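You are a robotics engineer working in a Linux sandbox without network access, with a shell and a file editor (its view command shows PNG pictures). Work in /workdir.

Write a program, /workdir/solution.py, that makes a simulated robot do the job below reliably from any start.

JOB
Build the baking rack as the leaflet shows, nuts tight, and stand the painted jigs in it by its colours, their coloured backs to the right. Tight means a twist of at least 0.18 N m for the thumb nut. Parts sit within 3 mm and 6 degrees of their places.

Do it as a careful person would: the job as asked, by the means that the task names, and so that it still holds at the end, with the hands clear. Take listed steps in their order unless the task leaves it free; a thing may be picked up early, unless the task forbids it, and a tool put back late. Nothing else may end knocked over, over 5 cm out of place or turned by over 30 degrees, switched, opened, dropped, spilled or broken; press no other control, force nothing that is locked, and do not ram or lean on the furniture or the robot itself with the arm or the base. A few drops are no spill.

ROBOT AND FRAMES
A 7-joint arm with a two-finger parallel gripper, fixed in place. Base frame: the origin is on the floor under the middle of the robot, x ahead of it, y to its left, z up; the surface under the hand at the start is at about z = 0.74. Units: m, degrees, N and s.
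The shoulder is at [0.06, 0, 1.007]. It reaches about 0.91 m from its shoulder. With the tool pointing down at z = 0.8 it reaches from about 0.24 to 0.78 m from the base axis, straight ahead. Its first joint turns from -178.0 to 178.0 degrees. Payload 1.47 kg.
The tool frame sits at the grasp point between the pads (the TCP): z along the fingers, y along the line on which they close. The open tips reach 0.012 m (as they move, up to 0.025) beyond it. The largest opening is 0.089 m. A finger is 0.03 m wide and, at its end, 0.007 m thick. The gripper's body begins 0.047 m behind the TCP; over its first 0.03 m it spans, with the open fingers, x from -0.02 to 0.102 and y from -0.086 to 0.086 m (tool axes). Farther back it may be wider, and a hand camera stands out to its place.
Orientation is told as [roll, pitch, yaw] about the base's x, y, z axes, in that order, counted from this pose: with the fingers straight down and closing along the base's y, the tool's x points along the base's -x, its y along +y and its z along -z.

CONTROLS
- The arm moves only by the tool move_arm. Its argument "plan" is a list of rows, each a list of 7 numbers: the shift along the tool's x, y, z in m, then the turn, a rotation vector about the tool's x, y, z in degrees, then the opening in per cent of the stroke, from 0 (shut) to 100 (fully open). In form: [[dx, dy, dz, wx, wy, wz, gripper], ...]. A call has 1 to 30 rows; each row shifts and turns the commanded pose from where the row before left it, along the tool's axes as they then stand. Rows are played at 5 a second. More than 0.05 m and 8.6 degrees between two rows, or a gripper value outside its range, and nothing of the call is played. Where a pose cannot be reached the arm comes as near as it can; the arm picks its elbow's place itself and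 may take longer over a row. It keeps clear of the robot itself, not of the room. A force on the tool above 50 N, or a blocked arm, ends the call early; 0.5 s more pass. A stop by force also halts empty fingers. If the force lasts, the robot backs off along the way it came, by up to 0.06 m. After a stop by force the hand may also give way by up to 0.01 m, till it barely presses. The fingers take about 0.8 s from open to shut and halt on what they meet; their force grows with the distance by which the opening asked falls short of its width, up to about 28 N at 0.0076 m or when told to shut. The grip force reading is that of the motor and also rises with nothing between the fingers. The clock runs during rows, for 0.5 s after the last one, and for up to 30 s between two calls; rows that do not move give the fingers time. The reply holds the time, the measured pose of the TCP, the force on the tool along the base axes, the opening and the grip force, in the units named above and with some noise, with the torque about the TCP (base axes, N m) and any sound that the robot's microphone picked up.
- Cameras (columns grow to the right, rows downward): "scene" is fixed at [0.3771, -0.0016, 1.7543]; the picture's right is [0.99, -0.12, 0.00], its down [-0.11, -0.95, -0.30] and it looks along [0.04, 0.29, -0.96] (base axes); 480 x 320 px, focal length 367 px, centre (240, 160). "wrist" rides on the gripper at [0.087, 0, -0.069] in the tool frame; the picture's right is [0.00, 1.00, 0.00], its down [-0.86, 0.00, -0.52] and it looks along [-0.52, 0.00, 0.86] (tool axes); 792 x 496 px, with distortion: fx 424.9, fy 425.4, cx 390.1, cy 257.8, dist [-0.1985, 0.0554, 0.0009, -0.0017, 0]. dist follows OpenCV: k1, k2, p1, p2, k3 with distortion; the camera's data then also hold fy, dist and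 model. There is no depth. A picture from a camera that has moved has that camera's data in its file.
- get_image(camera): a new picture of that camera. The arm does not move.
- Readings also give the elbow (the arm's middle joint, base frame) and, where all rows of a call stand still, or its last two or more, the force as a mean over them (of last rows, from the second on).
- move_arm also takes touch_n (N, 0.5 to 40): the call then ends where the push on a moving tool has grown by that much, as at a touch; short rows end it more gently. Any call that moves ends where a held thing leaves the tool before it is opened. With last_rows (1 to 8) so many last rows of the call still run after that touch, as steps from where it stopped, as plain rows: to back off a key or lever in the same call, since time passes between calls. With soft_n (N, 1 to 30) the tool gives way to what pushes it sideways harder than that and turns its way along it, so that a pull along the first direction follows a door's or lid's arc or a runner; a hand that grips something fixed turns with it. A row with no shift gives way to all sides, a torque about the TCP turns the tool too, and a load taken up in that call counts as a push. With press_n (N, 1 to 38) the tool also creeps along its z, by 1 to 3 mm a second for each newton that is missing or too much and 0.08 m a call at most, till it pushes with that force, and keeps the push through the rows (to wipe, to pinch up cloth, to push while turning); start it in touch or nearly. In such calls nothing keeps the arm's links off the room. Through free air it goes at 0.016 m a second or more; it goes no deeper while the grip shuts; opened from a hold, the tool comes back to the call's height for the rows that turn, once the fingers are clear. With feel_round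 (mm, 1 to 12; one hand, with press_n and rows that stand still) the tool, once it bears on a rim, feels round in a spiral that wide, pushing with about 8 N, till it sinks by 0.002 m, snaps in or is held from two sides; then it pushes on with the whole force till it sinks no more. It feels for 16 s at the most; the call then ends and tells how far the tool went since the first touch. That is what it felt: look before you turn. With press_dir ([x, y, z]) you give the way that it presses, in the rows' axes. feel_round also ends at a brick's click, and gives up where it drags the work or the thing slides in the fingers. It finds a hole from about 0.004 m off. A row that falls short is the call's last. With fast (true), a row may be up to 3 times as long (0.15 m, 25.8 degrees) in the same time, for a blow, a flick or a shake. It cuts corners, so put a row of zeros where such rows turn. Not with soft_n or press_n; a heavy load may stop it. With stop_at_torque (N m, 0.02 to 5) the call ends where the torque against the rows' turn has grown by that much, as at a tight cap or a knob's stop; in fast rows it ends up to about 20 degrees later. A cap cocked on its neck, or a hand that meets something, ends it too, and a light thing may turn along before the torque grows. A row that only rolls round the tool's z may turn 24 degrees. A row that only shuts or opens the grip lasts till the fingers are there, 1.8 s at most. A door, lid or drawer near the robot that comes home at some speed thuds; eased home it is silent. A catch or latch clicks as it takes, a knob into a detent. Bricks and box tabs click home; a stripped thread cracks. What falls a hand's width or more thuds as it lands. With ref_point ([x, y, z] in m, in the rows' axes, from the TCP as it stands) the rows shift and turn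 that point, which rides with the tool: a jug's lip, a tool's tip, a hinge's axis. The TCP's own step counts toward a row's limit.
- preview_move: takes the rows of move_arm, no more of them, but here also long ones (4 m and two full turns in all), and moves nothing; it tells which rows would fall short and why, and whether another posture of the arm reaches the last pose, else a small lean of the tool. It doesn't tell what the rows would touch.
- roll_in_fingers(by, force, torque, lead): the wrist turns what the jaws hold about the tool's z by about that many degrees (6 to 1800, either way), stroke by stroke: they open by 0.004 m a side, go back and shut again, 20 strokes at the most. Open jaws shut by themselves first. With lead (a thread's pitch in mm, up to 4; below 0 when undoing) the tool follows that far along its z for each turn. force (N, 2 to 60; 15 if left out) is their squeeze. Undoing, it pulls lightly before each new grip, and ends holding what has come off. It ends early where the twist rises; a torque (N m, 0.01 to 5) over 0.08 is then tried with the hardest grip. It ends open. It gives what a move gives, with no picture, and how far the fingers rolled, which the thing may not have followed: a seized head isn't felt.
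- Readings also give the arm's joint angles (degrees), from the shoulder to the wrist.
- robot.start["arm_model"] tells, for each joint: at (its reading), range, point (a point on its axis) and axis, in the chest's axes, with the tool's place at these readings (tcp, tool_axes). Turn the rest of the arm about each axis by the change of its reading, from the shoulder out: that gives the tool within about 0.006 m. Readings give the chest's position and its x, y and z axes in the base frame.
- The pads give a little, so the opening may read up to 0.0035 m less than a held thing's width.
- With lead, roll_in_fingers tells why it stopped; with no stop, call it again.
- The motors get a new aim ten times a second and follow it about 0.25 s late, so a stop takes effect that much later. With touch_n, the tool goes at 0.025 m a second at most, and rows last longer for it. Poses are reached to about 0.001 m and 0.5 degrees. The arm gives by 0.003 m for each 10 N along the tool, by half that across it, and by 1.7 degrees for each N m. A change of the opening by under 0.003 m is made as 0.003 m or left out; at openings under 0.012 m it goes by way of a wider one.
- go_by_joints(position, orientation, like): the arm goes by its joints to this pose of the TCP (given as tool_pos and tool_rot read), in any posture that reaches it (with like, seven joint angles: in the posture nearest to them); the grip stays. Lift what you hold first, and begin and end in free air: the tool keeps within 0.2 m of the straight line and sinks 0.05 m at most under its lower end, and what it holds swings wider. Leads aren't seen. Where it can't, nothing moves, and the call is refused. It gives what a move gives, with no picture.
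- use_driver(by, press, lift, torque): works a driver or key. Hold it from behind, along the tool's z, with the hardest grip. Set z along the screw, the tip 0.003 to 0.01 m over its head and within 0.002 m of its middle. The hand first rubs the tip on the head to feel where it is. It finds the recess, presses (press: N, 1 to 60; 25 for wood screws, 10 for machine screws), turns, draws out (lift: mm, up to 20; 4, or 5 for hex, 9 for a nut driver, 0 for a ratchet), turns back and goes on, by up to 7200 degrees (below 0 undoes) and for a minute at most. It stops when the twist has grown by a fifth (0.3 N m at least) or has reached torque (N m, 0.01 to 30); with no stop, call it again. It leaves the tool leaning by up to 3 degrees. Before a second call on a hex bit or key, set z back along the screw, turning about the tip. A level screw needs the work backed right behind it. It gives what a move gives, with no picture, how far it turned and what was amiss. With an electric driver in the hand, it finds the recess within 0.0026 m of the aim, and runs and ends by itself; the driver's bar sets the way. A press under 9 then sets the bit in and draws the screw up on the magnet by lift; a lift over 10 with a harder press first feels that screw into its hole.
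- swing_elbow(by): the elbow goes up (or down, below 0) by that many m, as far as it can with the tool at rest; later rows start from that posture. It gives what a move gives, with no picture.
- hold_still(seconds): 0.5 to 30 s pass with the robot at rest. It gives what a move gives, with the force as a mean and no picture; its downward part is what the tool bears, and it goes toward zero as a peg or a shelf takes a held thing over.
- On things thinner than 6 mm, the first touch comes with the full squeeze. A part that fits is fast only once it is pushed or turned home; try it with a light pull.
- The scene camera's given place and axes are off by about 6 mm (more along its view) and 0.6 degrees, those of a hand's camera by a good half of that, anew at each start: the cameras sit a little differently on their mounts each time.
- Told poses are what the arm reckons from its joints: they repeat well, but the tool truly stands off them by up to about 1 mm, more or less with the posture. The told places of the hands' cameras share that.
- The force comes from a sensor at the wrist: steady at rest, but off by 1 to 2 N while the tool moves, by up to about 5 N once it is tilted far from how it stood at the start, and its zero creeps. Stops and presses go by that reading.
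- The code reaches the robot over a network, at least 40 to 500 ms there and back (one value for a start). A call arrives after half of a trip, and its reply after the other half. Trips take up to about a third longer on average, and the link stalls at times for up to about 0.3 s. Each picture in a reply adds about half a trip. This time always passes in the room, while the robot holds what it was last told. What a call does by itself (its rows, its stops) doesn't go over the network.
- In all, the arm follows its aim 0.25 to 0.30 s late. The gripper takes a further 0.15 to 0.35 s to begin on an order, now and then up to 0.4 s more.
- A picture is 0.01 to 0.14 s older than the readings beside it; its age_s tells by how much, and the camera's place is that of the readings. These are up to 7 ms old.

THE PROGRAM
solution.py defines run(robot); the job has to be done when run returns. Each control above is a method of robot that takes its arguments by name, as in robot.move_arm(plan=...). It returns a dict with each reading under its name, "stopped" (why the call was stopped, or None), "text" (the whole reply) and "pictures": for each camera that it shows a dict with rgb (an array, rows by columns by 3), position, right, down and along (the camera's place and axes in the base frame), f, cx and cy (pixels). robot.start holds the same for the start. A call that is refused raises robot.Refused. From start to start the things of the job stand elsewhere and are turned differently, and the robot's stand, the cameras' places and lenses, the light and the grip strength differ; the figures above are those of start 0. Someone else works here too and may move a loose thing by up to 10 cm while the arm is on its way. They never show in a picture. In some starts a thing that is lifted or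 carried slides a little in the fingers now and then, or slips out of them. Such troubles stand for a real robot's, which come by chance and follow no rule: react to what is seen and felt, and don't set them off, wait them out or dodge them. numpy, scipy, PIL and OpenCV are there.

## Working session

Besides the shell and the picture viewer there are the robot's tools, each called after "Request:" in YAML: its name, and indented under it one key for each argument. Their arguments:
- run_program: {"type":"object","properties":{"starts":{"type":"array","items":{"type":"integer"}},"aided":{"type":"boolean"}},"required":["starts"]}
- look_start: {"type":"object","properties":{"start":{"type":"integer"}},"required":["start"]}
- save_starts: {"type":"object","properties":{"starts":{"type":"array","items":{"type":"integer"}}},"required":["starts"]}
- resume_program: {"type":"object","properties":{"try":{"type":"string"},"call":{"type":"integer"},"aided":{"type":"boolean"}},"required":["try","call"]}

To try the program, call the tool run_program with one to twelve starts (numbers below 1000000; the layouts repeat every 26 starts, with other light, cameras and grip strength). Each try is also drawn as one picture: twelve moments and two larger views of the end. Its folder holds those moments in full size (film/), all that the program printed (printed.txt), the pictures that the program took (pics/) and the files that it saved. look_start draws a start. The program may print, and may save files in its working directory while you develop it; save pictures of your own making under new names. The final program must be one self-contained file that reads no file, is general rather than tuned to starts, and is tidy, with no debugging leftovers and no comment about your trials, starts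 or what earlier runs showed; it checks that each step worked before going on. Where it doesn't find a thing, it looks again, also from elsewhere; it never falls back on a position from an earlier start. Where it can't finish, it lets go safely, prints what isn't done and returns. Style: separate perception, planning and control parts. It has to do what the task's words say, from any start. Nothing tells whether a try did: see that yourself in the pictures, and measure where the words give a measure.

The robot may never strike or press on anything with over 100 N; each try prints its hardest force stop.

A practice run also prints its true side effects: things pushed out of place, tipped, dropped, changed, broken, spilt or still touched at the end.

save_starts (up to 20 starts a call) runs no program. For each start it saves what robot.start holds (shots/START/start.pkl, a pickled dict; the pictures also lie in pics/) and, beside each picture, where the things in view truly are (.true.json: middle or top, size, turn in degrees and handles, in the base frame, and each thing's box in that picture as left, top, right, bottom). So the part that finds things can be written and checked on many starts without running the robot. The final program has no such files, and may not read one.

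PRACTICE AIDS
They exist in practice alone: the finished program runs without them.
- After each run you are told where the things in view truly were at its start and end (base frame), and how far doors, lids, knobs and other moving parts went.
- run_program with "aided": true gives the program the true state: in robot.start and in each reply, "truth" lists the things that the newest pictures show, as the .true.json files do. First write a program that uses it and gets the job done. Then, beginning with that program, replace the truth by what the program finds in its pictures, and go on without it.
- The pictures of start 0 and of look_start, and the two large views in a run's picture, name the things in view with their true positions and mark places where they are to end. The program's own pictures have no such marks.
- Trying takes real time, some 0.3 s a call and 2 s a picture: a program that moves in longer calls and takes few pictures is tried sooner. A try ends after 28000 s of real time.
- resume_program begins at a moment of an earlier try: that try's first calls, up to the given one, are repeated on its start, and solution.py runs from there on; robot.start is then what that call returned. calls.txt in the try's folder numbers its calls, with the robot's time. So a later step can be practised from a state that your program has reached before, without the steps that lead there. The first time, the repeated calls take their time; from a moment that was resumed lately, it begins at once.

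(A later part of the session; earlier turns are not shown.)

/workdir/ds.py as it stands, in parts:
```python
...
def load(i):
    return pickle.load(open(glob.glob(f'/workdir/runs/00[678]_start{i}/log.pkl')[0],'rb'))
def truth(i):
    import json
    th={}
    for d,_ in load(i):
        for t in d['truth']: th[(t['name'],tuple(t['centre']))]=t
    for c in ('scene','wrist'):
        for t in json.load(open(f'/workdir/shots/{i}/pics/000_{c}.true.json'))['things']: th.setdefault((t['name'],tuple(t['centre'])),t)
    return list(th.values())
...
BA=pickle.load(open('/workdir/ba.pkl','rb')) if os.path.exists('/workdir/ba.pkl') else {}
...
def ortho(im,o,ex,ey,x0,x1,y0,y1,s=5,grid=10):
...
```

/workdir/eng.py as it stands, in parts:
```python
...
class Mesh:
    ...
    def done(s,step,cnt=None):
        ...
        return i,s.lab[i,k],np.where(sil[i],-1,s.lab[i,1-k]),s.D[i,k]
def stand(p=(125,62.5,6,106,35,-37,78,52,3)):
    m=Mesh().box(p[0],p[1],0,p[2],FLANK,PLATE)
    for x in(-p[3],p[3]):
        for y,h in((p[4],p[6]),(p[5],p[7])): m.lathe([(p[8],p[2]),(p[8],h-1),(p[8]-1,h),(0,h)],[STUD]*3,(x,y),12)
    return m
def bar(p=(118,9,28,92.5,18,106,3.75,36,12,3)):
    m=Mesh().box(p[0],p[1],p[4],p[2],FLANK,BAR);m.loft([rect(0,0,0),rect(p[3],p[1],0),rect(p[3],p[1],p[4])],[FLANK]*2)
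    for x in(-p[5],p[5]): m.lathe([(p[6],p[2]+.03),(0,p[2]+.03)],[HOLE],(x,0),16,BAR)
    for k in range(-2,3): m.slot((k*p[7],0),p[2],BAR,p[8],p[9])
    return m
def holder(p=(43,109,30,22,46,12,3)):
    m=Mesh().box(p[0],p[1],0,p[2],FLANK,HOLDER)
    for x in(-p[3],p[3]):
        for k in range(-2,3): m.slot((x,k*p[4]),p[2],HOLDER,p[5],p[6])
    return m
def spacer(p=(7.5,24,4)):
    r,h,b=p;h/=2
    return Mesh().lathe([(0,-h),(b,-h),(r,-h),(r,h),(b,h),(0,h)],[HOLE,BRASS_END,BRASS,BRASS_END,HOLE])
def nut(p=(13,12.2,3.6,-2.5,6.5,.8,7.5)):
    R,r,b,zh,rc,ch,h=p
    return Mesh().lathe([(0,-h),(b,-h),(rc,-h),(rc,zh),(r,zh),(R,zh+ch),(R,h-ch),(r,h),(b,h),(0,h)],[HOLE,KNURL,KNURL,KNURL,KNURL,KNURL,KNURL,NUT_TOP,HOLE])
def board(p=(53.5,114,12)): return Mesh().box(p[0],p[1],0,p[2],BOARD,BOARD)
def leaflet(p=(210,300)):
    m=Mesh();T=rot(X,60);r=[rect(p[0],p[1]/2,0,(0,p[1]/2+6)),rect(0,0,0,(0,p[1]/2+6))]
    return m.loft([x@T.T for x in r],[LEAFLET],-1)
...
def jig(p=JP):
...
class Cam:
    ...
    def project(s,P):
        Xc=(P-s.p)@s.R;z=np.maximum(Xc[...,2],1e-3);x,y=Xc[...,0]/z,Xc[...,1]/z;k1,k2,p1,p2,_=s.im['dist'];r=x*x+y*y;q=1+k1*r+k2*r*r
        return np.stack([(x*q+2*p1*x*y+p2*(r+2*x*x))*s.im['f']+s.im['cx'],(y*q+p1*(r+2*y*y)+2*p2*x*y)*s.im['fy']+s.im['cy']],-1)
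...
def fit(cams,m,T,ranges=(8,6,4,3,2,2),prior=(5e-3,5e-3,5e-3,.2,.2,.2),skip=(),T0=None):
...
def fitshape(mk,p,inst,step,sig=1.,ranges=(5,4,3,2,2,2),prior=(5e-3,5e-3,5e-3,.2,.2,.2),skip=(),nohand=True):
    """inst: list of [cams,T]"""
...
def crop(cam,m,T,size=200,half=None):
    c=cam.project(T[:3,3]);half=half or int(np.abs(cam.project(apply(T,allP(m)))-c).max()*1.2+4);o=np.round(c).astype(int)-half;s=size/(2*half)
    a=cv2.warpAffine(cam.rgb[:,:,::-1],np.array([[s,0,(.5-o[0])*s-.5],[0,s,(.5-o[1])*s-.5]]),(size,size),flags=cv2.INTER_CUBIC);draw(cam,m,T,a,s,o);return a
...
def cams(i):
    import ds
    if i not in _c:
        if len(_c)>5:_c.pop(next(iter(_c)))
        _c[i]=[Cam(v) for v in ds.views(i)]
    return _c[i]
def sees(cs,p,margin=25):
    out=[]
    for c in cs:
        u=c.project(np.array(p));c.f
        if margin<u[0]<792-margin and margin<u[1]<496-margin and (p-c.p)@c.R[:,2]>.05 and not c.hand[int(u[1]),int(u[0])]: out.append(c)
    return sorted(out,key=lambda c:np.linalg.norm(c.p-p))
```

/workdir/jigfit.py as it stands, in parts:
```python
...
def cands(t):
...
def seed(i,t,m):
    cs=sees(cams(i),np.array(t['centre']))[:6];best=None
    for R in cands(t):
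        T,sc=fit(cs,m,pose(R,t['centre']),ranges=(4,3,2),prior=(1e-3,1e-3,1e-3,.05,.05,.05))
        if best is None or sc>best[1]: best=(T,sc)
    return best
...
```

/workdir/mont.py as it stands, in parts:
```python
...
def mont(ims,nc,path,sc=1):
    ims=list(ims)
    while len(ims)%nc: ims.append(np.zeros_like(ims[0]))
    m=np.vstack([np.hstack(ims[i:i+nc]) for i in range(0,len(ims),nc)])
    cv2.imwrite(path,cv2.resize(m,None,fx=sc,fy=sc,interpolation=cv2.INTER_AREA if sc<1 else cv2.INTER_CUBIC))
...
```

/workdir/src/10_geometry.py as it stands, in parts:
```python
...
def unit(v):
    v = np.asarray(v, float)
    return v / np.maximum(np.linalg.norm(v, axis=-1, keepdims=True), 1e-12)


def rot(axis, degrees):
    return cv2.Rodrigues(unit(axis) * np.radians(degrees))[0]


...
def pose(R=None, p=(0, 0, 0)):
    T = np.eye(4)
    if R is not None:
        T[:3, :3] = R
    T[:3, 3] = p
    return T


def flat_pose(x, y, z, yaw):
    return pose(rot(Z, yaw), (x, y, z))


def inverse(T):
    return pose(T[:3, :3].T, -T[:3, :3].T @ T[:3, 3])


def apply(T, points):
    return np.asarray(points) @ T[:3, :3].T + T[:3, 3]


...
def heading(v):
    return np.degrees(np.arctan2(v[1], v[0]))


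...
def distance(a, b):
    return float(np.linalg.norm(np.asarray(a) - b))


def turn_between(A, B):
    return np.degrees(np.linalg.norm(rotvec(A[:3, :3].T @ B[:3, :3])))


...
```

View /workdir/v/a.png

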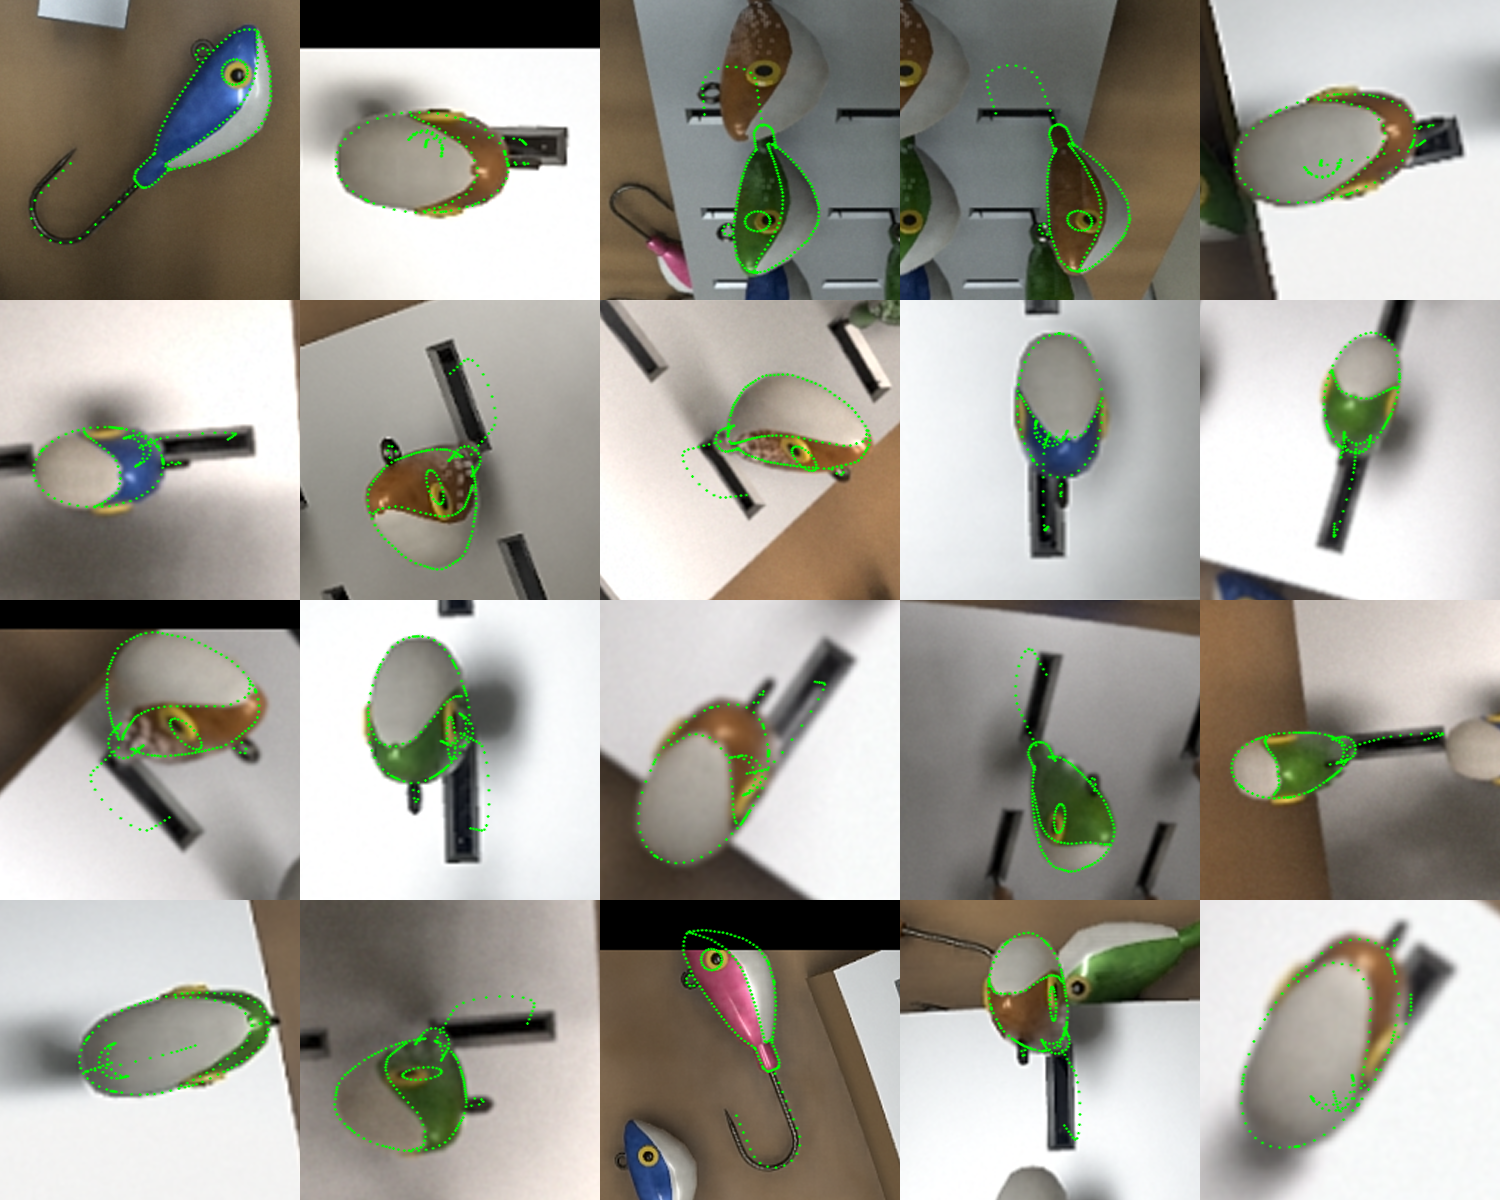

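```bash
cd /workdir; cat > t.py <<'E'
from jigfit import *
p=pickle.load(open('jp.pkl','rb'));m=jig(p).done(1.5);L=[]
for i in (100,4,5,6,7,8,11,12,17,18,21,24):
    for t in ds.truth(i%100):
        if 'jig' in t['name'] and t['tilt']==90:
            cs=[c for c in sees(cams(i),np.array(t['centre']),70) if unit(c.p-t['centre'])[2]>.85]
            if cs and distance(cs[0].p,t['centre'])<.2:
                T,sc=seed(i,t,m);L.append((distance(cs[0].p,t['centre']),cs[0],T,sc,i,t))
L.sort(key=lambda x:x[0]);ims=[]
for d,c,T,sc,i,t in L[:4]:
    print(i,round(d,3),round(sc,2),((T[:3,3]-t['centre'])*1e3).round(1),T[2,:3].round(3))
    a=ds.ortho(c.im,T[:3,3],T[:3,0],T[:3,2],-20,20,-45,45,s=10,grid=5);ims.append(a)
mont.mont(ims,4,'v/a.png')
E
python t.py
```

```text
100 0.141 0.56 [ 0.  -0.2  0.1] [-0.012  1.     0.01 ]
11 0.196 0.62 [-0.5  0.3  0.2] [-0.027  1.     0.006]
8 0.198 0.74 [0.3 0.1 0.2] [-0.003  1.    -0.003]
```

View /workdir/v/a.png

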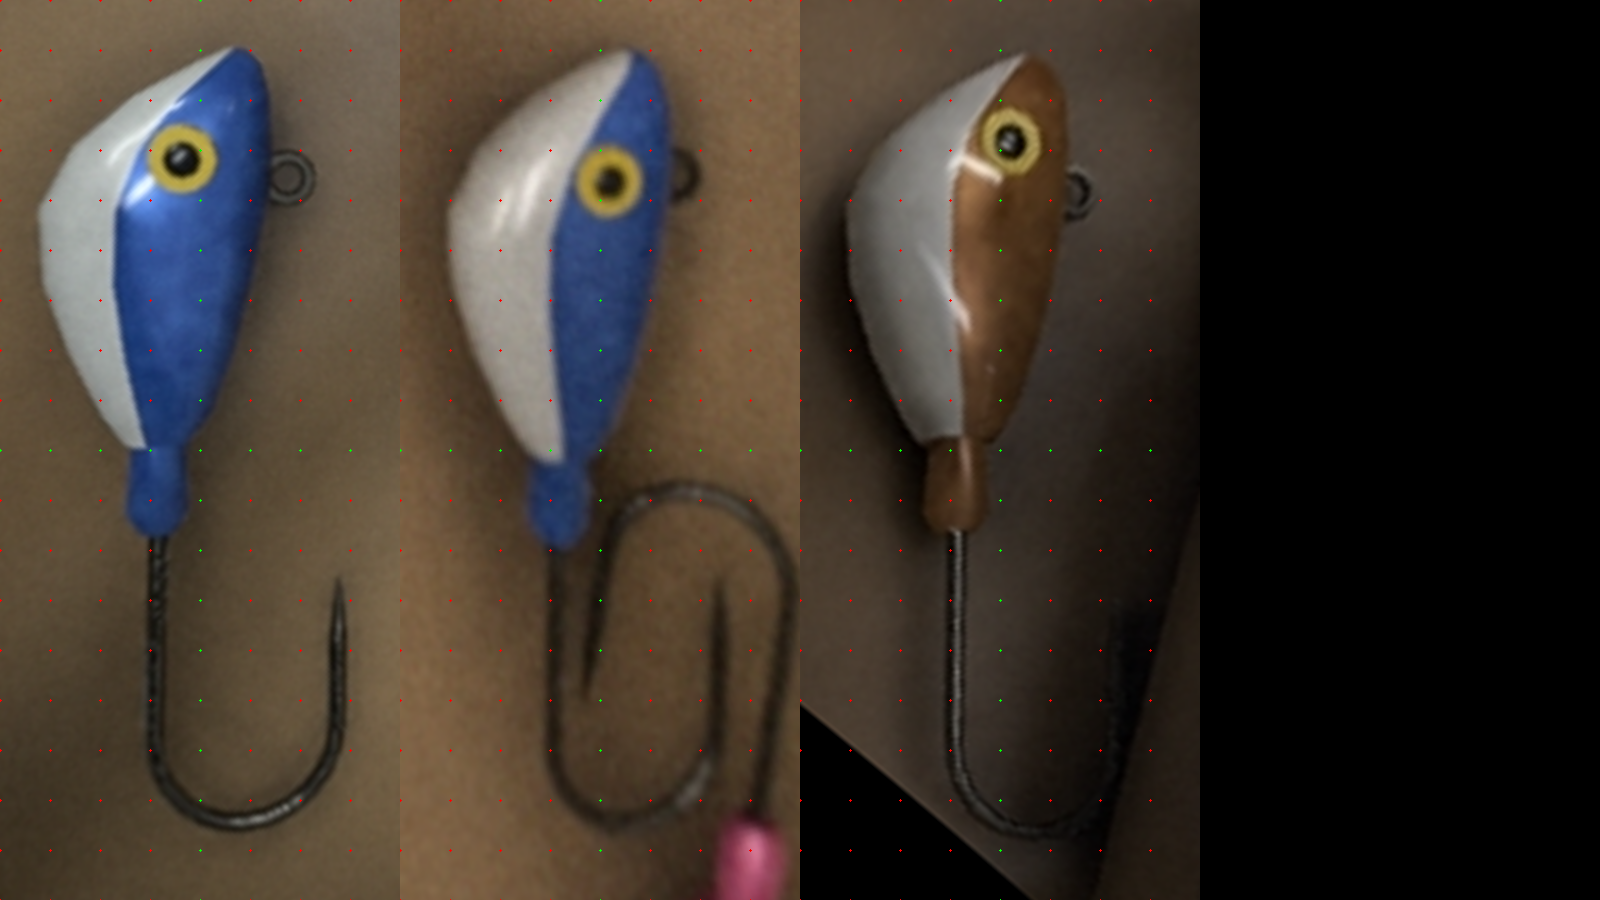

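```bash
cd /workdir; cat > t.py <<'E'
from jigfit import *
import eng
p=pickle.load(open('jp.pkl','rb'));p[36:]=[39.9,3.3,-4.4,2.7,3,-8.5,4,-29.6,8.4,-14.5,8.5,26.7,2.2,.8,29,3.4,6]
m=jig(p).done(1.5);I=[]
for i in (100,4,5,7,8,11,12,17,18,21,24):
    for t in ds.truth(i%100):
        if 'jig' in t['name'] and (t['tilt']==90 or i in(4,18) and t['tilt']==7):
            cs=[c for c in sees(cams(i),np.array(t['centre']),70) if distance(c.p,t['centre'])<.33][:5]
            if len(cs)>=3:
                T,sc=seed(i,t,m);T,sc=fit(cs,m,T,ranges=(3,3,2,2),prior=(1e-3,1e-3,1e-3,.2,.2,.2))
                if sc>.5:I.append([cs,T])
print(len(I))
sig=np.r_[[.3]*36,[.3]*17];sig[51]=.03
p=fitshape(jig,p,I,1.5,sig=sig,prior=(1e-3,1e-3,1e-3,.1,.1,.1),ranges=(3,3,2,2,2,2))
print([(round(np.degrees(np.arcsin(T[2,0])),1),round(np.degrees(np.arcsin(T[2,2])),1),round(T[2,3]*1e3-740,1)) for _,T in I if abs(T[2,2])<.5])
pickle.dump(p,open('jp2.pkl','wb'));m=jig(p).done(1.5)
L=sorted([(distance(c.p,T[:3,3]),k,j) for k,(cs,T) in enumerate(I) for j,c in enumerate(cs) if abs(T[2,2])<.5])[:10]
mont.mont([crop(I[k][0][j],m,I[k][1],300) for _,k,j in L],5,'v/a.png')
E
python t.py | sed 's/np.float64//g'
```

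```text
50
median |res| 0.37 p [-0.9, 1.9, 3.57, 5.14, 6.3, 7.22, 7.07, 6.85, 5.36, -7.56, -10.32, -12.64, -14.68, -15.39, -14.19, -11.47, -6.72, -1.25, 3.15, 4.54, 5.63, 6.18, 6.54, 6.34, 5.77, 4.49, 2.36, -4.4, -4.88, -5.67, -6.29, -6.44, -5.42, -3.67, -0.84, 2.46, 39.94, 3.29, -4.18, 2.84, 2.79, -8.02, 3.83, -29.55, 8.5, -14.5, 8.3, 26.67, 1.9, 0.05, 28.92, 3.39, 5.87]
[((-3.7), (0.9), (5.9)), ((-3.6), (1.1), (6.0)), ((-5.1), (1.0), (5.4)), ((-2.1), (0.3), (6.0)), ((-3.9), (1.4), (6.3)), ((4.2), (1.3), (4.1)), ((-2.6), (1.5), (5.8)), ((-4.4), (-0.3), (6.2)), ((-4.5), (1.0), (5.8)), ((-3.7), (0.6), (5.8)), ((-2.9), (0.1), (6.2)), ((-3.3), (0.6), (5.6)), ((-1.7), (-0.3), (5.3)), ((-5.4), (0.4), (4.6)), ((-6.9), (0.1), (5.2)), ((-2.5), (-0.1), (5.5)), ((-4.1), (-0.8), (6.1)), ((-5.4), (0.9), (5.2)), ((-3.1), (0.7), (5.2)), ((-4.8), (0.8), (5.5)), ((-3.4), (0.0), (5.4)), ((-1.6), (1.0), (4.9)), ((-6.9), (1.0), (5.4)), ((-2.8), (1.5), (5.9)), ((-2.5), (2.1), (4.9)), ((-5.6), (0.6), (5.9)), ((-5.7), (0.3), (5.8)), ((-5.6), (0.6), (6.0)), ((-4.9), (1.1), (5.6)), ((-4.9), (1.2), (5.8)), ((-6.8), (0.7), (5.5)), ((-8.1), (1.5), (5.3)), ((-5.0), (0.8), (6.3)), ((-2.4), (1.0), (5.2)), ((-1.9), (0.5), (5.6)), ((-2.0), (0.3), (4.9)), ((-3.4), (-0.4), (5.3)), ((-3.8), (0.3), (5.1)), ((-3.1), (0.9), (5.9)), ((-4.7), (0.7), (5.9)), ((-5.4), (0.7), (5.4)), ((-1.8), (0.6), (3.8)), ((-7.8), (0.2), (5.4))]
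```

View /workdir/v/a.png

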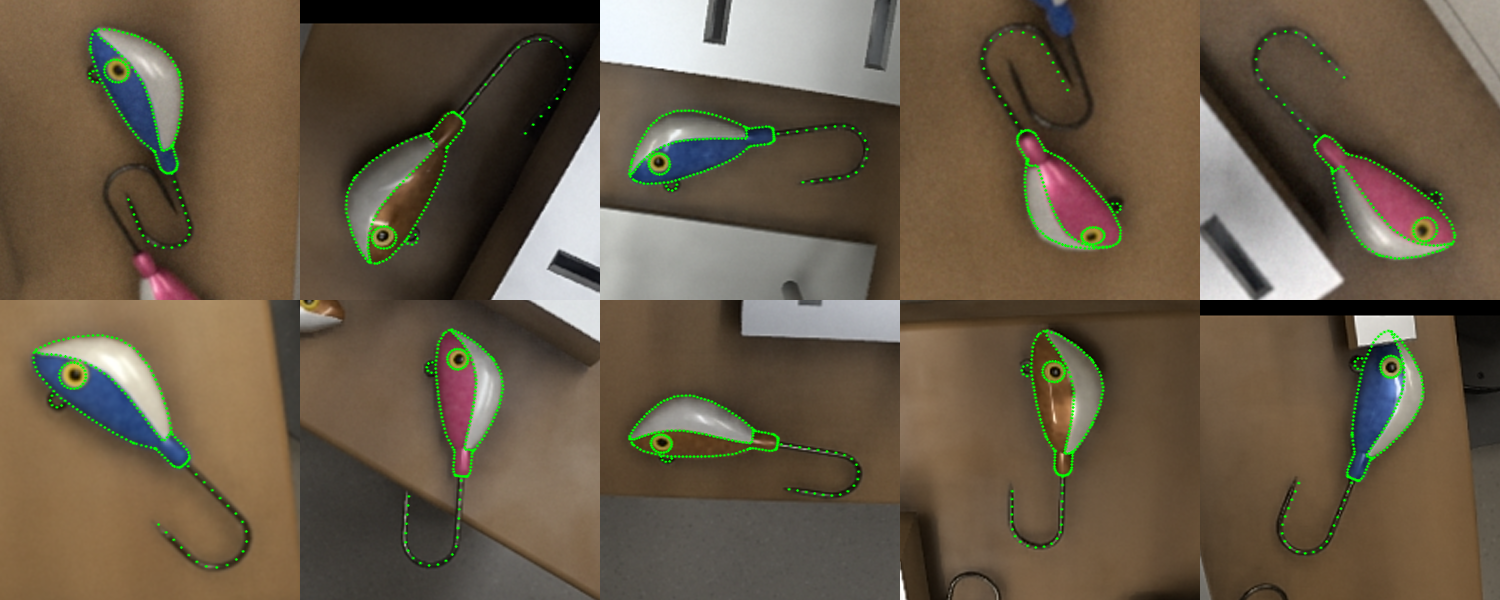

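```bash
cd /workdir; cat > t.py <<'E'
from jigfit import *
import eng,collections
p=pickle.load(open('jp2.pkl','rb'))
m=jig(p).done(1.5);I=[]
for i in (100,4,5,7,8,11,12,17,18,21,24):
    for t in ds.truth(i%100):
        if 'jig' in t['name'] and (t['tilt']==90 or i in(4,18,5) and t['tilt']==7):
            cs=[c for c in sees(cams(i),np.array(t['centre']),70) if distance(c.p,t['centre'])<.33][:5]
            if len(cs)>=3:
                T,sc=seed(i,t,m)
                if sc>.45:
                    R=min(cands(t),key=lambda R:turn_between(R,T));I.append([cs,pose(R,T[:3,3])])
sig=np.r_[[.3]*36,[.3]*17];sig[51]=.03
p=fitshape(jig,p,I,1.5,sig=sig,prior=(1e-3,1e-3,1e-3,.008,.008,.02),ranges=(3,3,2,2,2,2))
pickle.dump(p,open('jp3.pkl','wb'))
for i in range(26):
    c=collections.Counter(t['name'].split()[-1] for t in ds.truth(i));print(i,dict(c))
E
python t.py | sed 's/np.float64//g'
```

```text
median |res| 0.38 p [-0.72, 1.95, 3.55, 4.99, 6.11, 7.04, 6.84, 6.59, 5.19, -7.48, -10.3, -12.62, -14.72, -15.44, -14.17, -11.5, -6.85, -1.29, 3.34, 4.77, 5.98, 6.6, 6.81, 6.56, 5.95, 4.47, 2.22, -4.11, -4.57, -5.4, -6.08, -6.25, -5.23, -3.51, -0.78, 2.47, 39.99, 3.21, -4.04, 2.87, 2.79, -8.0, 3.94, -29.5, 8.36, -14.5, 8.14, 26.67, 1.68, -0.43, 28.85, 3.39, 5.63]
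0 {'stand': 1, 'bar': 2, 'spacer': 4, 'jig': 9}
1 {'stand': 1, 'bar': 2, 'spacer': 4, 'jig': 9}
2 {'stand': 1, 'bar': 2, 'spacer': 4, 'jig': 9}
3 {'stand': 1, 'bar': 2, 'spacer': 4, 'jig': 9}
4 {'stand': 1, 'bar': 2, 'spacer': 4, 'jig': 10}
5 {'stand': 1, 'bar': 2, 'spacer': 4, 'jig': 10}
6 {'stand': 1, 'bar': 2, 'spacer': 4, 'jig': 9}
7 {'stand': 1, 'bar': 2, 'spacer': 4, 'jig': 9}
8 {'stand': 1, 'bar': 2, 'spacer': 4, 'jig': 9}
9 {'stand': 1, 'bar': 2, 'spacer': 4, 'jig': 9}
10 {'stand': 1, 'bar': 2, 'spacer': 4, 'jig': 10}
11 {'stand': 1, 'bar': 2, 'spacer': 4, 'jig': 9}
12 {'stand': 1, 'bar': 2, 'spacer': 4, 'jig': 10}
13 {'stand': 1, 'bar': 2, 'spacer': 4, 'jig': 10, 'nut': 2}
14 {'stand': 1, 'bar': 2, 'spacer': 4, 'jig': 10, 'nut': 1}
15 {'stand': 1, 'bar': 2, 'spacer': 4, 'jig': 9}
16 {'stand': 1, 'bar': 2, 'spacer': 4, 'jig': 10}
17 {'stand': 1, 'bar': 2, 'spacer': 4, 'jig': 9}
18 {'stand': 1, 'bar': 2, 'spacer': 4, 'jig': 10, 'nut': 4, 'board': 1}
19 {'stand': 1, 'bar': 2, 'spacer': 4, 'jig': 10}
20 {'stand': 1, 'bar': 2, 'spacer': 4, 'jig': 9}
21 {'stand': 1, 'bar': 2, 'spacer': 4, 'jig': 10}
22 {'stand': 1, 'bar': 2, 'spacer': 4, 'jig': 9}
23 {'stand': 1, 'bar': 2, 'spacer': 4, 'jig': 9}
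24 {'stand': 1, 'bar': 2, 'spacer': 4, 'jig': 9}
25 {'stand': 1, 'bar': 2, 'spacer': 4, 'jig': 9}
```

```bash
cd /workdir; python - <<'E'
import re
s=open('eng.py').read()
s=re.sub(r"JP=np.r_\[.*\n","JP=np.r_[[-.9,1.8,3.55,5,6.2,7.05,7,6.6,5.2],[-7.5,-10.3,-12.6,-14.7,-15.4,-14.2,-11.5,-6.8,-1.3],[3,4.3,5.4,5.9,6.1,6,5.4,4.2,2.2],[-4.2,-4.6,-5.3,-5.8,-5.9,-5.1,-3.5,-.8,2.4],[40,3.25,-4.2,2.75,2.9,-8.2,4,-29.5,8.4,-14,8.5,26.7,2.1,0,28.9,3.4,5.9]]\n",s)
s=s.replace("def stand(p=(125,62.5,6,106,35,-37,78,52,3))","def stand(p=(124.8,62.3,7.7,106,36,-36,78,52.2,2.9))").replace("def bar(p=(118,9,28,92.5,18,106,3.75,36,12,3))","def bar(p=(118,9.1,28,92.5,18,106,3.45,36,12,2.9))").replace("def holder(p=(43,109,30,22,46,12,3))","def holder(p=(43.1,110.1,30.2,22,46,12,2.9))")
s=s.replace("def spacer(p=(7.5,24,4))","def spacer(p=(7.05,23.6,3.2))").replace("def nut(p=(13,12.2,3.6,-2.5,6.5,.8,7.5))","def nut(p=(12.4,12.1,2.9,-2.1,7,.6,7.4))")
open('eng.py','w').write(s)
E
cat > fitall.py <<'E'
from jigfit import *
M={'stand':stand().done(4),'bar':bar().done(3),'holder':holder().done(4),'short':spacer().done(2),'long':spacer((7.05,49.6,3.2)).done(2),'nut':nut().done(2),'jig':jig().done(1.5),'board':board().done(4),'board2':board((64,125.5,12)).done(4),'leaflet':leaflet().done(6)}
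FLAT=(5e-3,5e-3,3e-4,.002,.002,.1)
def best(cs,m,Ts,**k):
    return max((fit(cs,m,T,**k) for T in Ts),key=lambda x:x[1])
def layout(i):
    cs=cams(i);out=[];tr=ds.truth(i%100);sv=cs[:10]
    for t in tr:
        n=t['name'];c=np.array(t['centre'])
        if 'stand' in n: T,sc=fit(cs,M['stand'],flat_pose(*c[:2],.74,t['yaw']),prior=FLAT,skip=(FLANK,),ranges=(4,3,2,2));out.append(['stand',T,sc]);S=T
        elif 'bar' in n:
            if t['tilt']: print('bar tilt',t)
            out.append(['bar',*fit(cs,M['bar'],flat_pose(*c[:2],c[2]-.014,t['yaw']),prior=FLAT,skip=(FLANK,),ranges=(4,3,2,2))])
        elif 'spacer' in n:
            k=n.split()[0];Rs=[np.eye(3)] if t['tilt']<3 else [np.diag([1,-1,-1.])] if t['tilt']>177 else [rot(Z,a)@rot(X,t['tilt']) for a in range(0,360,15)]
            out.append([k,*best(sees(cs,c)[:6],M[k],[pose(R,c) for R in Rs],ranges=(4,3,2,2),prior=(1e-3,1e-3,5e-4)+((.003,)*3 if len(Rs)==1 else (.1,)*3))])
        elif 'jig' in n:
            T,sc=seed(i,t,M['jig']);T,sc=fit(sees(cs,c)[:8],M['jig'],T,ranges=(3,2,2),prior=(1e-3,1e-3,1e-3,.05,.05,.05));out.append([n.split()[0],T,sc])
    js=[T for k,T,_ in out if k in('blue','bronze','pink','green') and T[2,2]>.98 and T[2,3]>.78]
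    J=js[0];R=rot(Z,heading(J[:3,0]));o=np.r_[J[:2,3],.74]+R@[.009,0,0]
    T,sc=best(sv,M['holder'],[pose(R,o-R@[x,y*.046,0]) for x in(-.022,.022) for y in range(-2,3)],prior=FLAT,skip=(FLANK,),ranges=(4,3,2))
    out.append(['holder',*fit(cs,M['holder'],T,prior=FLAT,skip=(FLANK,),ranges=(3,2,2))])
    F=S@pose(rot(Z,180)) if i in(3,6) else S
    T,sc=best(sv,M['board'],[F@flat_pose(u,v,0,0) for u in np.arange(.18,.221,.01) for v in np.arange(-.12,-.059,.01)],prior=(.02,.02,3e-4,.002,.002,.1),ranges=(8,5,3))
    out.append(['board',*fit(cs,M['board'],T,prior=FLAT,ranges=(4,3,2))])
    out.append(['board2',*fit(cs,M['board2'],F@flat_pose(.417,-.06,0,0),prior=(.02,.02,3e-4,.002,.002,.1),ranges=(10,8,5,3,2))])
    out.append(['leaflet',*fit(cs,M['leaflet'],F@flat_pose(-.014,.1243,0,0),prior=(.02,.02,3e-4,.002,.002,.1),ranges=(10,8,5,3,2))])
    print(i,'minsc',[(k,round(s,2)) for k,T,s in out if s<.35],[(k,(apply(inverse(F),T[:3,3])[:2]*1e3).round().astype(int).tolist(),round(heading(F[:3,:3].T@T[:3,0])),round(s,2)) for k,T,s in out[-4:]],flush=True)
    return out
if __name__=='__main__':
    A={}
    for i in [100]+list(range(1,26)): A[i]=layout(i)
    pickle.dump(A,open('fit1.pkl','wb'))
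E
time python fitall.py | sed 's/np.float64//g'
```

```text
100 minsc [('board', np.float32(0.17))] [('holder', [-224, -50], 0, np.float32(0.8)), ('board', [200, -111], 1, np.float32(0.17)), ('board2', [417, -58], 0, np.float32(0.37)), ('leaflet', [-14, 125], 0, np.float32(0.99))]
1 minsc [('board2', np.float32(0.06)), ('leaflet', np.float32(0.24))] [('holder', [-198, -97], 3, np.float32(0.69)), ('board', [210, -81], 1, np.float32(0.44)), ('board2', [417, -60], -1, np.float32(0.06)), ('leaflet', [-14, 125], 0, np.float32(0.24))]
2 minsc [('board2', np.float32(0.23))] [('holder', [-220, -41], -2, np.float32(0.8)), ('board', [209, -57], 0, np.float32(0.46)), ('board2', [417, -61], 0, np.float32(0.23)), ('leaflet', [-15, 127], -2, np.float32(0.76))]
3 minsc [('board', np.float32(0.15)), ('board2', np.float32(0.11)), ('leaflet', np.float32(0.19))] [('holder', [-231, -14], -5, np.float32(0.83)), ('board', [199, -69], -2, np.float32(0.15)), ('board2', [415, -58], -1, np.float32(0.11)), ('leaflet', [-14, 125], 0, np.float32(0.19))]
4 minsc [('board', np.float32(0.34)), ('board2', np.float32(0.05)), ('leaflet', np.float32(0.19))] [('holder', [-187, -92], -1, np.float32(0.81)), ('board', [219, -80], 0, np.float32(0.34)), ('board2', [417, -58], 0, np.float32(0.05)), ('leaflet', [-14, 125], 0, np.float32(0.19))]
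5 minsc [('board2', np.float32(0.26)), ('leaflet', np.float32(0.17))] [('holder', [-210, -60], 0, np.float32(0.9)), ('board', [212, -56], 0, np.float32(0.57)), ('board2', [424, -60], 0, np.float32(0.26)), ('leaflet', [-14, 124], 0, np.float32(0.17))]
6 minsc [('board', np.float32(0.2)), ('board2', np.float32(0.04)), ('leaflet', np.float32(0.17))] [('holder', [-192, -77], -2, np.float32(0.82)), ('board', [209, -104], -2, np.float32(0.2)), ('board2', [414, -60], -1, np.float32(0.04)), ('leaflet', [-14, 125], 0, np.float32(0.17))]
7 minsc [('board', np.float32(0.11)), ('board2', np.float32(0.32))] [('holder', [-210, -60], 0, np.float32(0.87)), ('board', [180, -70], 0, np.float32(0.11)), ('board2', [424, -61], 0, np.float32(0.32)), ('leaflet', [-14, 121], 0, np.float32(0.58))]
8 minsc [('board', np.float32(0.24)), ('board2', np.float32(0.11))] [('holder', [-210, -60], 0, np.float32(0.84)), ('board', [210, -62], -1, np.float32(0.24)), ('board2', [421, -61], 2, np.float32(0.11)), ('leaflet', [-12, 121], 0, np.float32(0.52))]
9 minsc [('blue', np.float32(0.27)), ('pink', np.float32(0.22)), ('bronze', np.float32(0.33)), ('green', np.float32(0.23)), ('board2', np.float32(0.1))] [('holder', [-210, -60], 0, np.float32(0.78)), ('board', [223, -89], -2, np.float32(0.44)), ('board2', [421, -61], 2, np.float32(0.1)), ('leaflet', [-14, 121], 0, np.float32(0.42))]
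10 minsc [('board2', np.float32(0.08)), ('leaflet', np.float32(0.33))] [('holder', [-229, -47], -2, np.float32(0.71)), ('board', [205, -56], 0, np.float32(0.57)), ('board2', [416, -60], 0, np.float32(0.08)), ('leaflet', [-13, 122], -1, np.float32(0.33))]
11 minsc [('board2', np.float32(0.17)), ('leaflet', np.float32(0.24))] [('holder', [-219, -69], -2, np.float32(0.82)), ('board', [202, -77], -2, np.float32(0.49)), ('board2', [417, -61], 0, np.float32(0.17)), ('leaflet', [-13, 125], 0, np.float32(0.24))]
12 minsc [('board', np.float32(0.28))] [('holder', [-213, -46], 0, np.float32(0.9)), ('board', [210, -70], 0, np.float32(0.28)), ('board2', [419, -56], 0, np.float32(0.43)), ('leaflet', [-13, 129], 0, np.float32(0.85))]
13 minsc [('bronze', np.float32(0.24)), ('board2', np.float32(0.21))] [('holder', [-249, -26], -5, np.float32(0.72)), ('board', [211, -55], 0, np.float32(0.55)), ('board2', [423, -61], 0, np.float32(0.21)), ('leaflet', [-13, 121], 0, np.float32(0.35))]
14 minsc [('board2', np.float32(0.25))] [('holder', [-210, -60], 0, np.float32(0.81)), ('board', [210, -107], 0, np.float32(0.59)), ('board2', [423, -61], 0, np.float32(0.25)), ('leaflet', [-13, 121], 0, np.float32(0.35))]
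15 minsc [('board', np.float32(0.15)), ('board2', np.float32(0.05)), ('leaflet', np.float32(0.21))] [('holder', [-200, -54], -1, np.float32(0.61)), ('board', [220, -100], 1, np.float32(0.15)), ('board2', [417, -59], 1, np.float32(0.05)), ('leaflet', [-15, 122], -1, np.float32(0.21))]
16 minsc [('board2', np.float32(0.27)), ('leaflet', np.float32(0.2))] [('holder', [-215, -80], 1, np.float32(0.83)), ('board', [201, -66], 2, np.float32(0.44)), ('board2', [419, -60], 0, np.float32(0.27)), ('leaflet', [-13, 124], 0, np.float32(0.2))]
17 minsc [('board', np.float32(0.3)), ('board2', np.float32(0.03)), ('leaflet', np.float32(0.05))] [('holder', [-229, 4], 5, np.float32(0.79)), ('board', [211, -61], -1, np.float32(0.3)), ('board2', [418, -61], 1, np.float32(0.03)), ('leaflet', [-13, 124], 0, np.float32(0.05))]Traceback (most recent call last):
  File "/workdir/fitall.py", line 32, in <module>
    for i in [100]+list(range(1,26)): A[i]=layout(i)
                                           ~~~~~~^^^
  File "/workdir/fitall.py", line 16, in layout
    out.append([k,*best(sees(cs,c)[:6],M[k],[pose(R,c) for R in Rs],ranges=(4,3,2,2),prior=(1e-3,1e-3,5e-4)+((.003,)*3 if len(Rs)==1 else (.1,)*3))])
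                                       ~^^^
KeyError: 'spacer'

real	1m16.188s
user	1m15.686s
sys	0m1.372s
```

```bash
cd /workdir; python - <<'E'
import ds
print([t for t in ds.truth(18) if 'board' in t['name'] or 'nut' in t['name']])
s=open('fitall.py').read()
s=s.replace("elif 'spacer' in n:","elif n.endswith('spacer'):")
a=s.index("    T,sc=best(sv,M['board']");b=s.index("    print(i,'minsc'")
s=s[:a]+"""    L=search(sv,M['leaflet'],F@flat_pose(-.014,.1243,0,0),.07,.07,9,False);out.append(['leaflet',*fit(cs,M['leaflet'],L,prior=FLAT,ranges=(6,5,3,2))]);F=out[-1][1]@flat_pose(.014,-.1243,0,0)
    out.append(['board',*fit(cs,M['board'],search(sv,M['board'],F@flat_pose(.21,-.07,0,0),.05,.07,9),prior=FLAT,ranges=(5,4,3,2))])
    out.append(['board2',*fit(cs,M['board2'],search(sv,M['board2'],F@flat_pose(.42,-.06,0,0),.03,.03,3),prior=FLAT,ranges=(5,4,3,2))])
"""+s[b:]
s=s.replace("def layout(i):","""def search(cs,m,T0,du,dv,da,toponly=True):
    G=np.array([(u,v,a) for u in np.arange(-du,du+1e-4,.004) for v in np.arange(-dv,dv+1e-4,.004) for a in np.arange(-da,da+.1,1.5)]);sc=np.zeros(len(G));nn=np.zeros(len(G))
    k=np.where(m.P[:,2]>.0115)[0] if toponly else np.arange(len(m.P))
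    k=k[(abs(m.T[k][:,0])>.999)|(abs(m.T[k][:,0])<.001)][::3];P=m.P[k];D=unit(m.D[k,0]+m.D[k,1]);D=np.cross(m.T[k],Z);D=unit(D)
    ca,sa=np.cos(np.radians(G[:,2:])),np.sin(np.radians(G[:,2:]))
    def W(P): return apply(T0,np.stack([ca*P[:,0]-sa*P[:,1]+G[:,:1],sa*P[:,0]+ca*P[:,1]+G[:,1:2],0*ca+P[:,2]],-1))
    A,B=W(P+D*.003),W(P-D*.003)
    for c in cs:
        f=cv2.GaussianBlur(c.f,(0,0),1.2);a,b=c.project(A).astype('f4'),c.project(B).astype('f4')
        ok=(a[...,0]>2)&(a[...,0]<789)&(a[...,1]>2)&(a[...,1]<493)&(cv2.remap(c.hand.astype('u1'),a[...,0],a[...,1],0)==0)&(np.linalg.norm((A-c.p)@c.R[:,:2],axis=-1)<1.4*((A-c.p)@c.R[:,2]))
        d=np.linalg.norm(cv2.remap(f,a[...,0],a[...,1],1)-cv2.remap(f,b[...,0],b[...,1],1),axis=-1);sc+=(np.minimum(d,.4)*ok).sum(1);nn+=ok.sum(1)
    u,v,a=G[(sc/(nn+10)).argmax()];return T0@flat_pose(u,v,0,a)
def layout(i):""")
s=s.replace("round(s,2)","int(s*100)").replace("for k,T,s in out[-4:]]","for k,T,s in out[:1]+out[-4:-3]+out[-2:]],int(out[-3][2]*100)")
open('fitall.py','w').write(s)
E
time python fitall.py | sed 's/np.float64//g'
```

```text
[{'name': 'thumb nut', 'centre': [0.383, -0.298, 0.759], 'size': [0.026, 0.026, 0.015], 'yaw': -88.0, 'tilt': 0, 'foot_top_z': [0.752, 0.767]}, {'name': 'thumb nut', 'centre': [0.282, -0.352, 0.747], 'size': [0.026, 0.026, 0.015], 'yaw': 4.0, 'tilt': 0, 'foot_top_z': [0.74, 0.755]}, {'name': 'thumb nut', 'centre': [0.48, -0.326, 0.759], 'size': [0.026, 0.026, 0.015], 'yaw': 102.0, 'tilt': 0, 'foot_top_z': [0.752, 0.767]}, {'name': 'thumb nut', 'centre': [0.436, -0.407, 0.747], 'size': [0.026, 0.026, 0.015], 'yaw': -129.0, 'tilt': 0, 'foot_top_z': [0.74, 0.755]}, {'name': 'spacer board', 'centre': [0.471, -0.322, 0.749], 'size': [0.105, 0.23, 0.019], 'yaw': -88.0, 'tilt': 0, 'foot_top_z':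 [0.74, 0.759]}]
100 minsc [] [('stand', [0, -1], 0, 93), ('holder', [-224, -50], 0, 79), ('board', [196, -35], 1, 45), ('board2', [411, -61], -1, 35)] 98
1 minsc [] [('stand', [-21, 38], -3, 88), ('holder', [-223, -50], 0, 69), ('board', [184, -52], -1, 60), ('board2', [409, -58], 0, 51)] 95
2 minsc [] [('stand', [-5, -2], 2, 92), ('holder', [-224, -50], 0, 80), ('board', [203, -52], 1, 61), ('board2', [410, -59], -1, 35)] 99
3 minsc [] [('stand', [5, -16], -175, 93), ('holder', [-224, -50], 0, 82), ('board', [204, -36], -2, 62), ('board2', [410, -61], 0, 38)] 99
4 minsc [] [('stand', [-39, 46], 1, 89), ('holder', [-223, -50], 0, 81), ('board', [180, -29], 0, 49), ('board2', [410, -61], 0, 38)] 100
5 minsc [('leaflet', 20), ('board2', 6)] [('stand', [41, 65], -1, 94), ('holder', [-171, 10], -1, 89), ('board', [251, 0], -1, 42), ('board2', [449, -54], -3, 6)] 20
6 minsc [] [('stand', [-34, 33], -178, 87), ('holder', [-224, -50], 0, 81), ('board', [197, -65], 0, 56), ('board2', [409, -61], 0, 49)] 98
7 minsc [] [('stand', [-14, 10], 0, 90), ('holder', [-225, -50], 0, 86), ('board', [220, -29], 8, 38), ('board2', [410, -61], 0, 55)] 94
8 minsc [] [('stand', [-14, 10], 0, 94), ('holder', [-224, -50], 0, 83), ('board', [200, -7], -3, 42), ('board2', [410, -61], 0, 55)] 96
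9 minsc [('blue', 27), ('pink', 22), ('bronze', 32), ('green', 22)] [('stand', [-14, 10], 0, 88), ('holder', [-224, -51], 0, 78), ('board', [212, -80], -2, 42), ('board2', [414, -61], 0, 50)] 89
10 minsc [('board2', 31)] [('stand', [3, 8], 3, 91), ('holder', [-223, -50], 0, 71), ('board', [211, -39], 3, 53), ('board2', [411, -61], 1, 31)] 98
11 minsc [] [('stand', [1, 33], 2, 90), ('holder', [-215, -44], 0, 82), ('board', [209, -36], 0, 43), ('board2', [418, -50], 0, 51)] 100
12 minsc [] [('stand', [-11, -5], 0, 87), ('holder', [-224, -50], 0, 90), ('board', [197, -45], 0, 61), ('board2', [408, -59], 0, 47)] 99
13 minsc [('bronze', 24)] [('stand', [-14, 10], 0, 89), ('holder', [-263, -16], -5, 71), ('board', [201, -44], 0, 43), ('board2', [409, -58], 0, 45)] 96
14 minsc [] [('stand', [-14, 10], 0, 91), ('holder', [-224, -50], 0, 81), ('board', [196, -97], -1, 55), ('board2', [410, -59], 0, 41)] 99
15 minsc [('board2', 26)] [('stand', [-26, 10], 1, 84), ('holder', [-224, -50], 0, 60), ('board', [188, -8], 4, 48), ('board2', [410, -61], 0, 26)] 80
16 minsc [] [('stand', [-7, 27], -1, 91), ('holder', [-224, -50], 0, 83), ('board', [193, -43], 1, 53), ('board2', [410, -59], 0, 36)] 100
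17 minsc [] [('stand', [-29, -24], 2, 92), ('holder', [-258, -27], 7, 78), ('board', [183, -20], 0, 51), ('board2', [409, -61], 0, 37)] 97
18 minsc [] [('stand', [-14, 10], 0, 91), ('holder', [-224, -50], 0, 77), ('board', [192, -39], 2, 55), ('board2', [410, -59], 0, 41)] 99
19 minsc [] [('stand', [-4, 41], 3, 93), ('holder', [-224, -50], 0, 90), ('board', [197, -45], 0, 60), ('board2', [410, -61], 0, 35)] 96
20 minsc [] [('stand', [-22, 7], 4, 92), ('holder', [-222, -51], 1, 41), ('board', [193, -56], -4, 51), ('board2', [409, -61], 0, 50)] 95
21 minsc [] [('stand', [-14, 10], 0, 94), ('holder', [-224, -50], 0, 88), ('board', [201, -45], 0, 44), ('board2', [409, -59], 0, 55)] 99
22 minsc [('board2', 20)] [('stand', [-42, 22], -4, 91), ('holder', [-264, -37], 0, 47), ('board', [160, -35], 0, 54), ('board2', [400, -53], -1, 20)] 97
23 minsc [('board2', 33)] [('stand', [-14, 10], 0, 91), ('holder', [-224, -50], 0, 88), ('board', [197, -52], 0, 54), ('board2', [411, -61], 0, 33)] 97
24 minsc [('board', 33)] [('stand', [-3, 10], 0, 93), ('holder', [-223, -50], 0, 84), ('board', [200, -48], 0, 33), ('board2', [410, -59], 0, 45)] 96
25 minsc [] [('stand', [-10, 32], -8, 91), ('holder', [-224, -50], 0, 77), ('board', [224, -35], -3, 46), ('board2', [408, -59], 0, 38)] 99
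real	3m38.730s
user	3m38.458s
sys	0m16.394s
```

```bash
cd /workdir
cat > t.py <<'E'
from eng import *
import ds,mont
L=pickle.load(open('runs/009_start19/log.pkl','rb'))
ims=[]
for k in (6,8,10,11):
    a=L[k][1]['rgb'][250:496,60:460,::-1].astype('f4');a=255*(a/255)**.5;ims.append(cv2.resize(a.astype('u1'),None,fx=2,fy=2,interpolation=cv2.INTER_CUBIC));print(L[k][0]['width'])
mont.mont(ims,2,'v/a.png')
E
python t.py
```

```text
0.0888
0.0529
0.0266
0.0181
```

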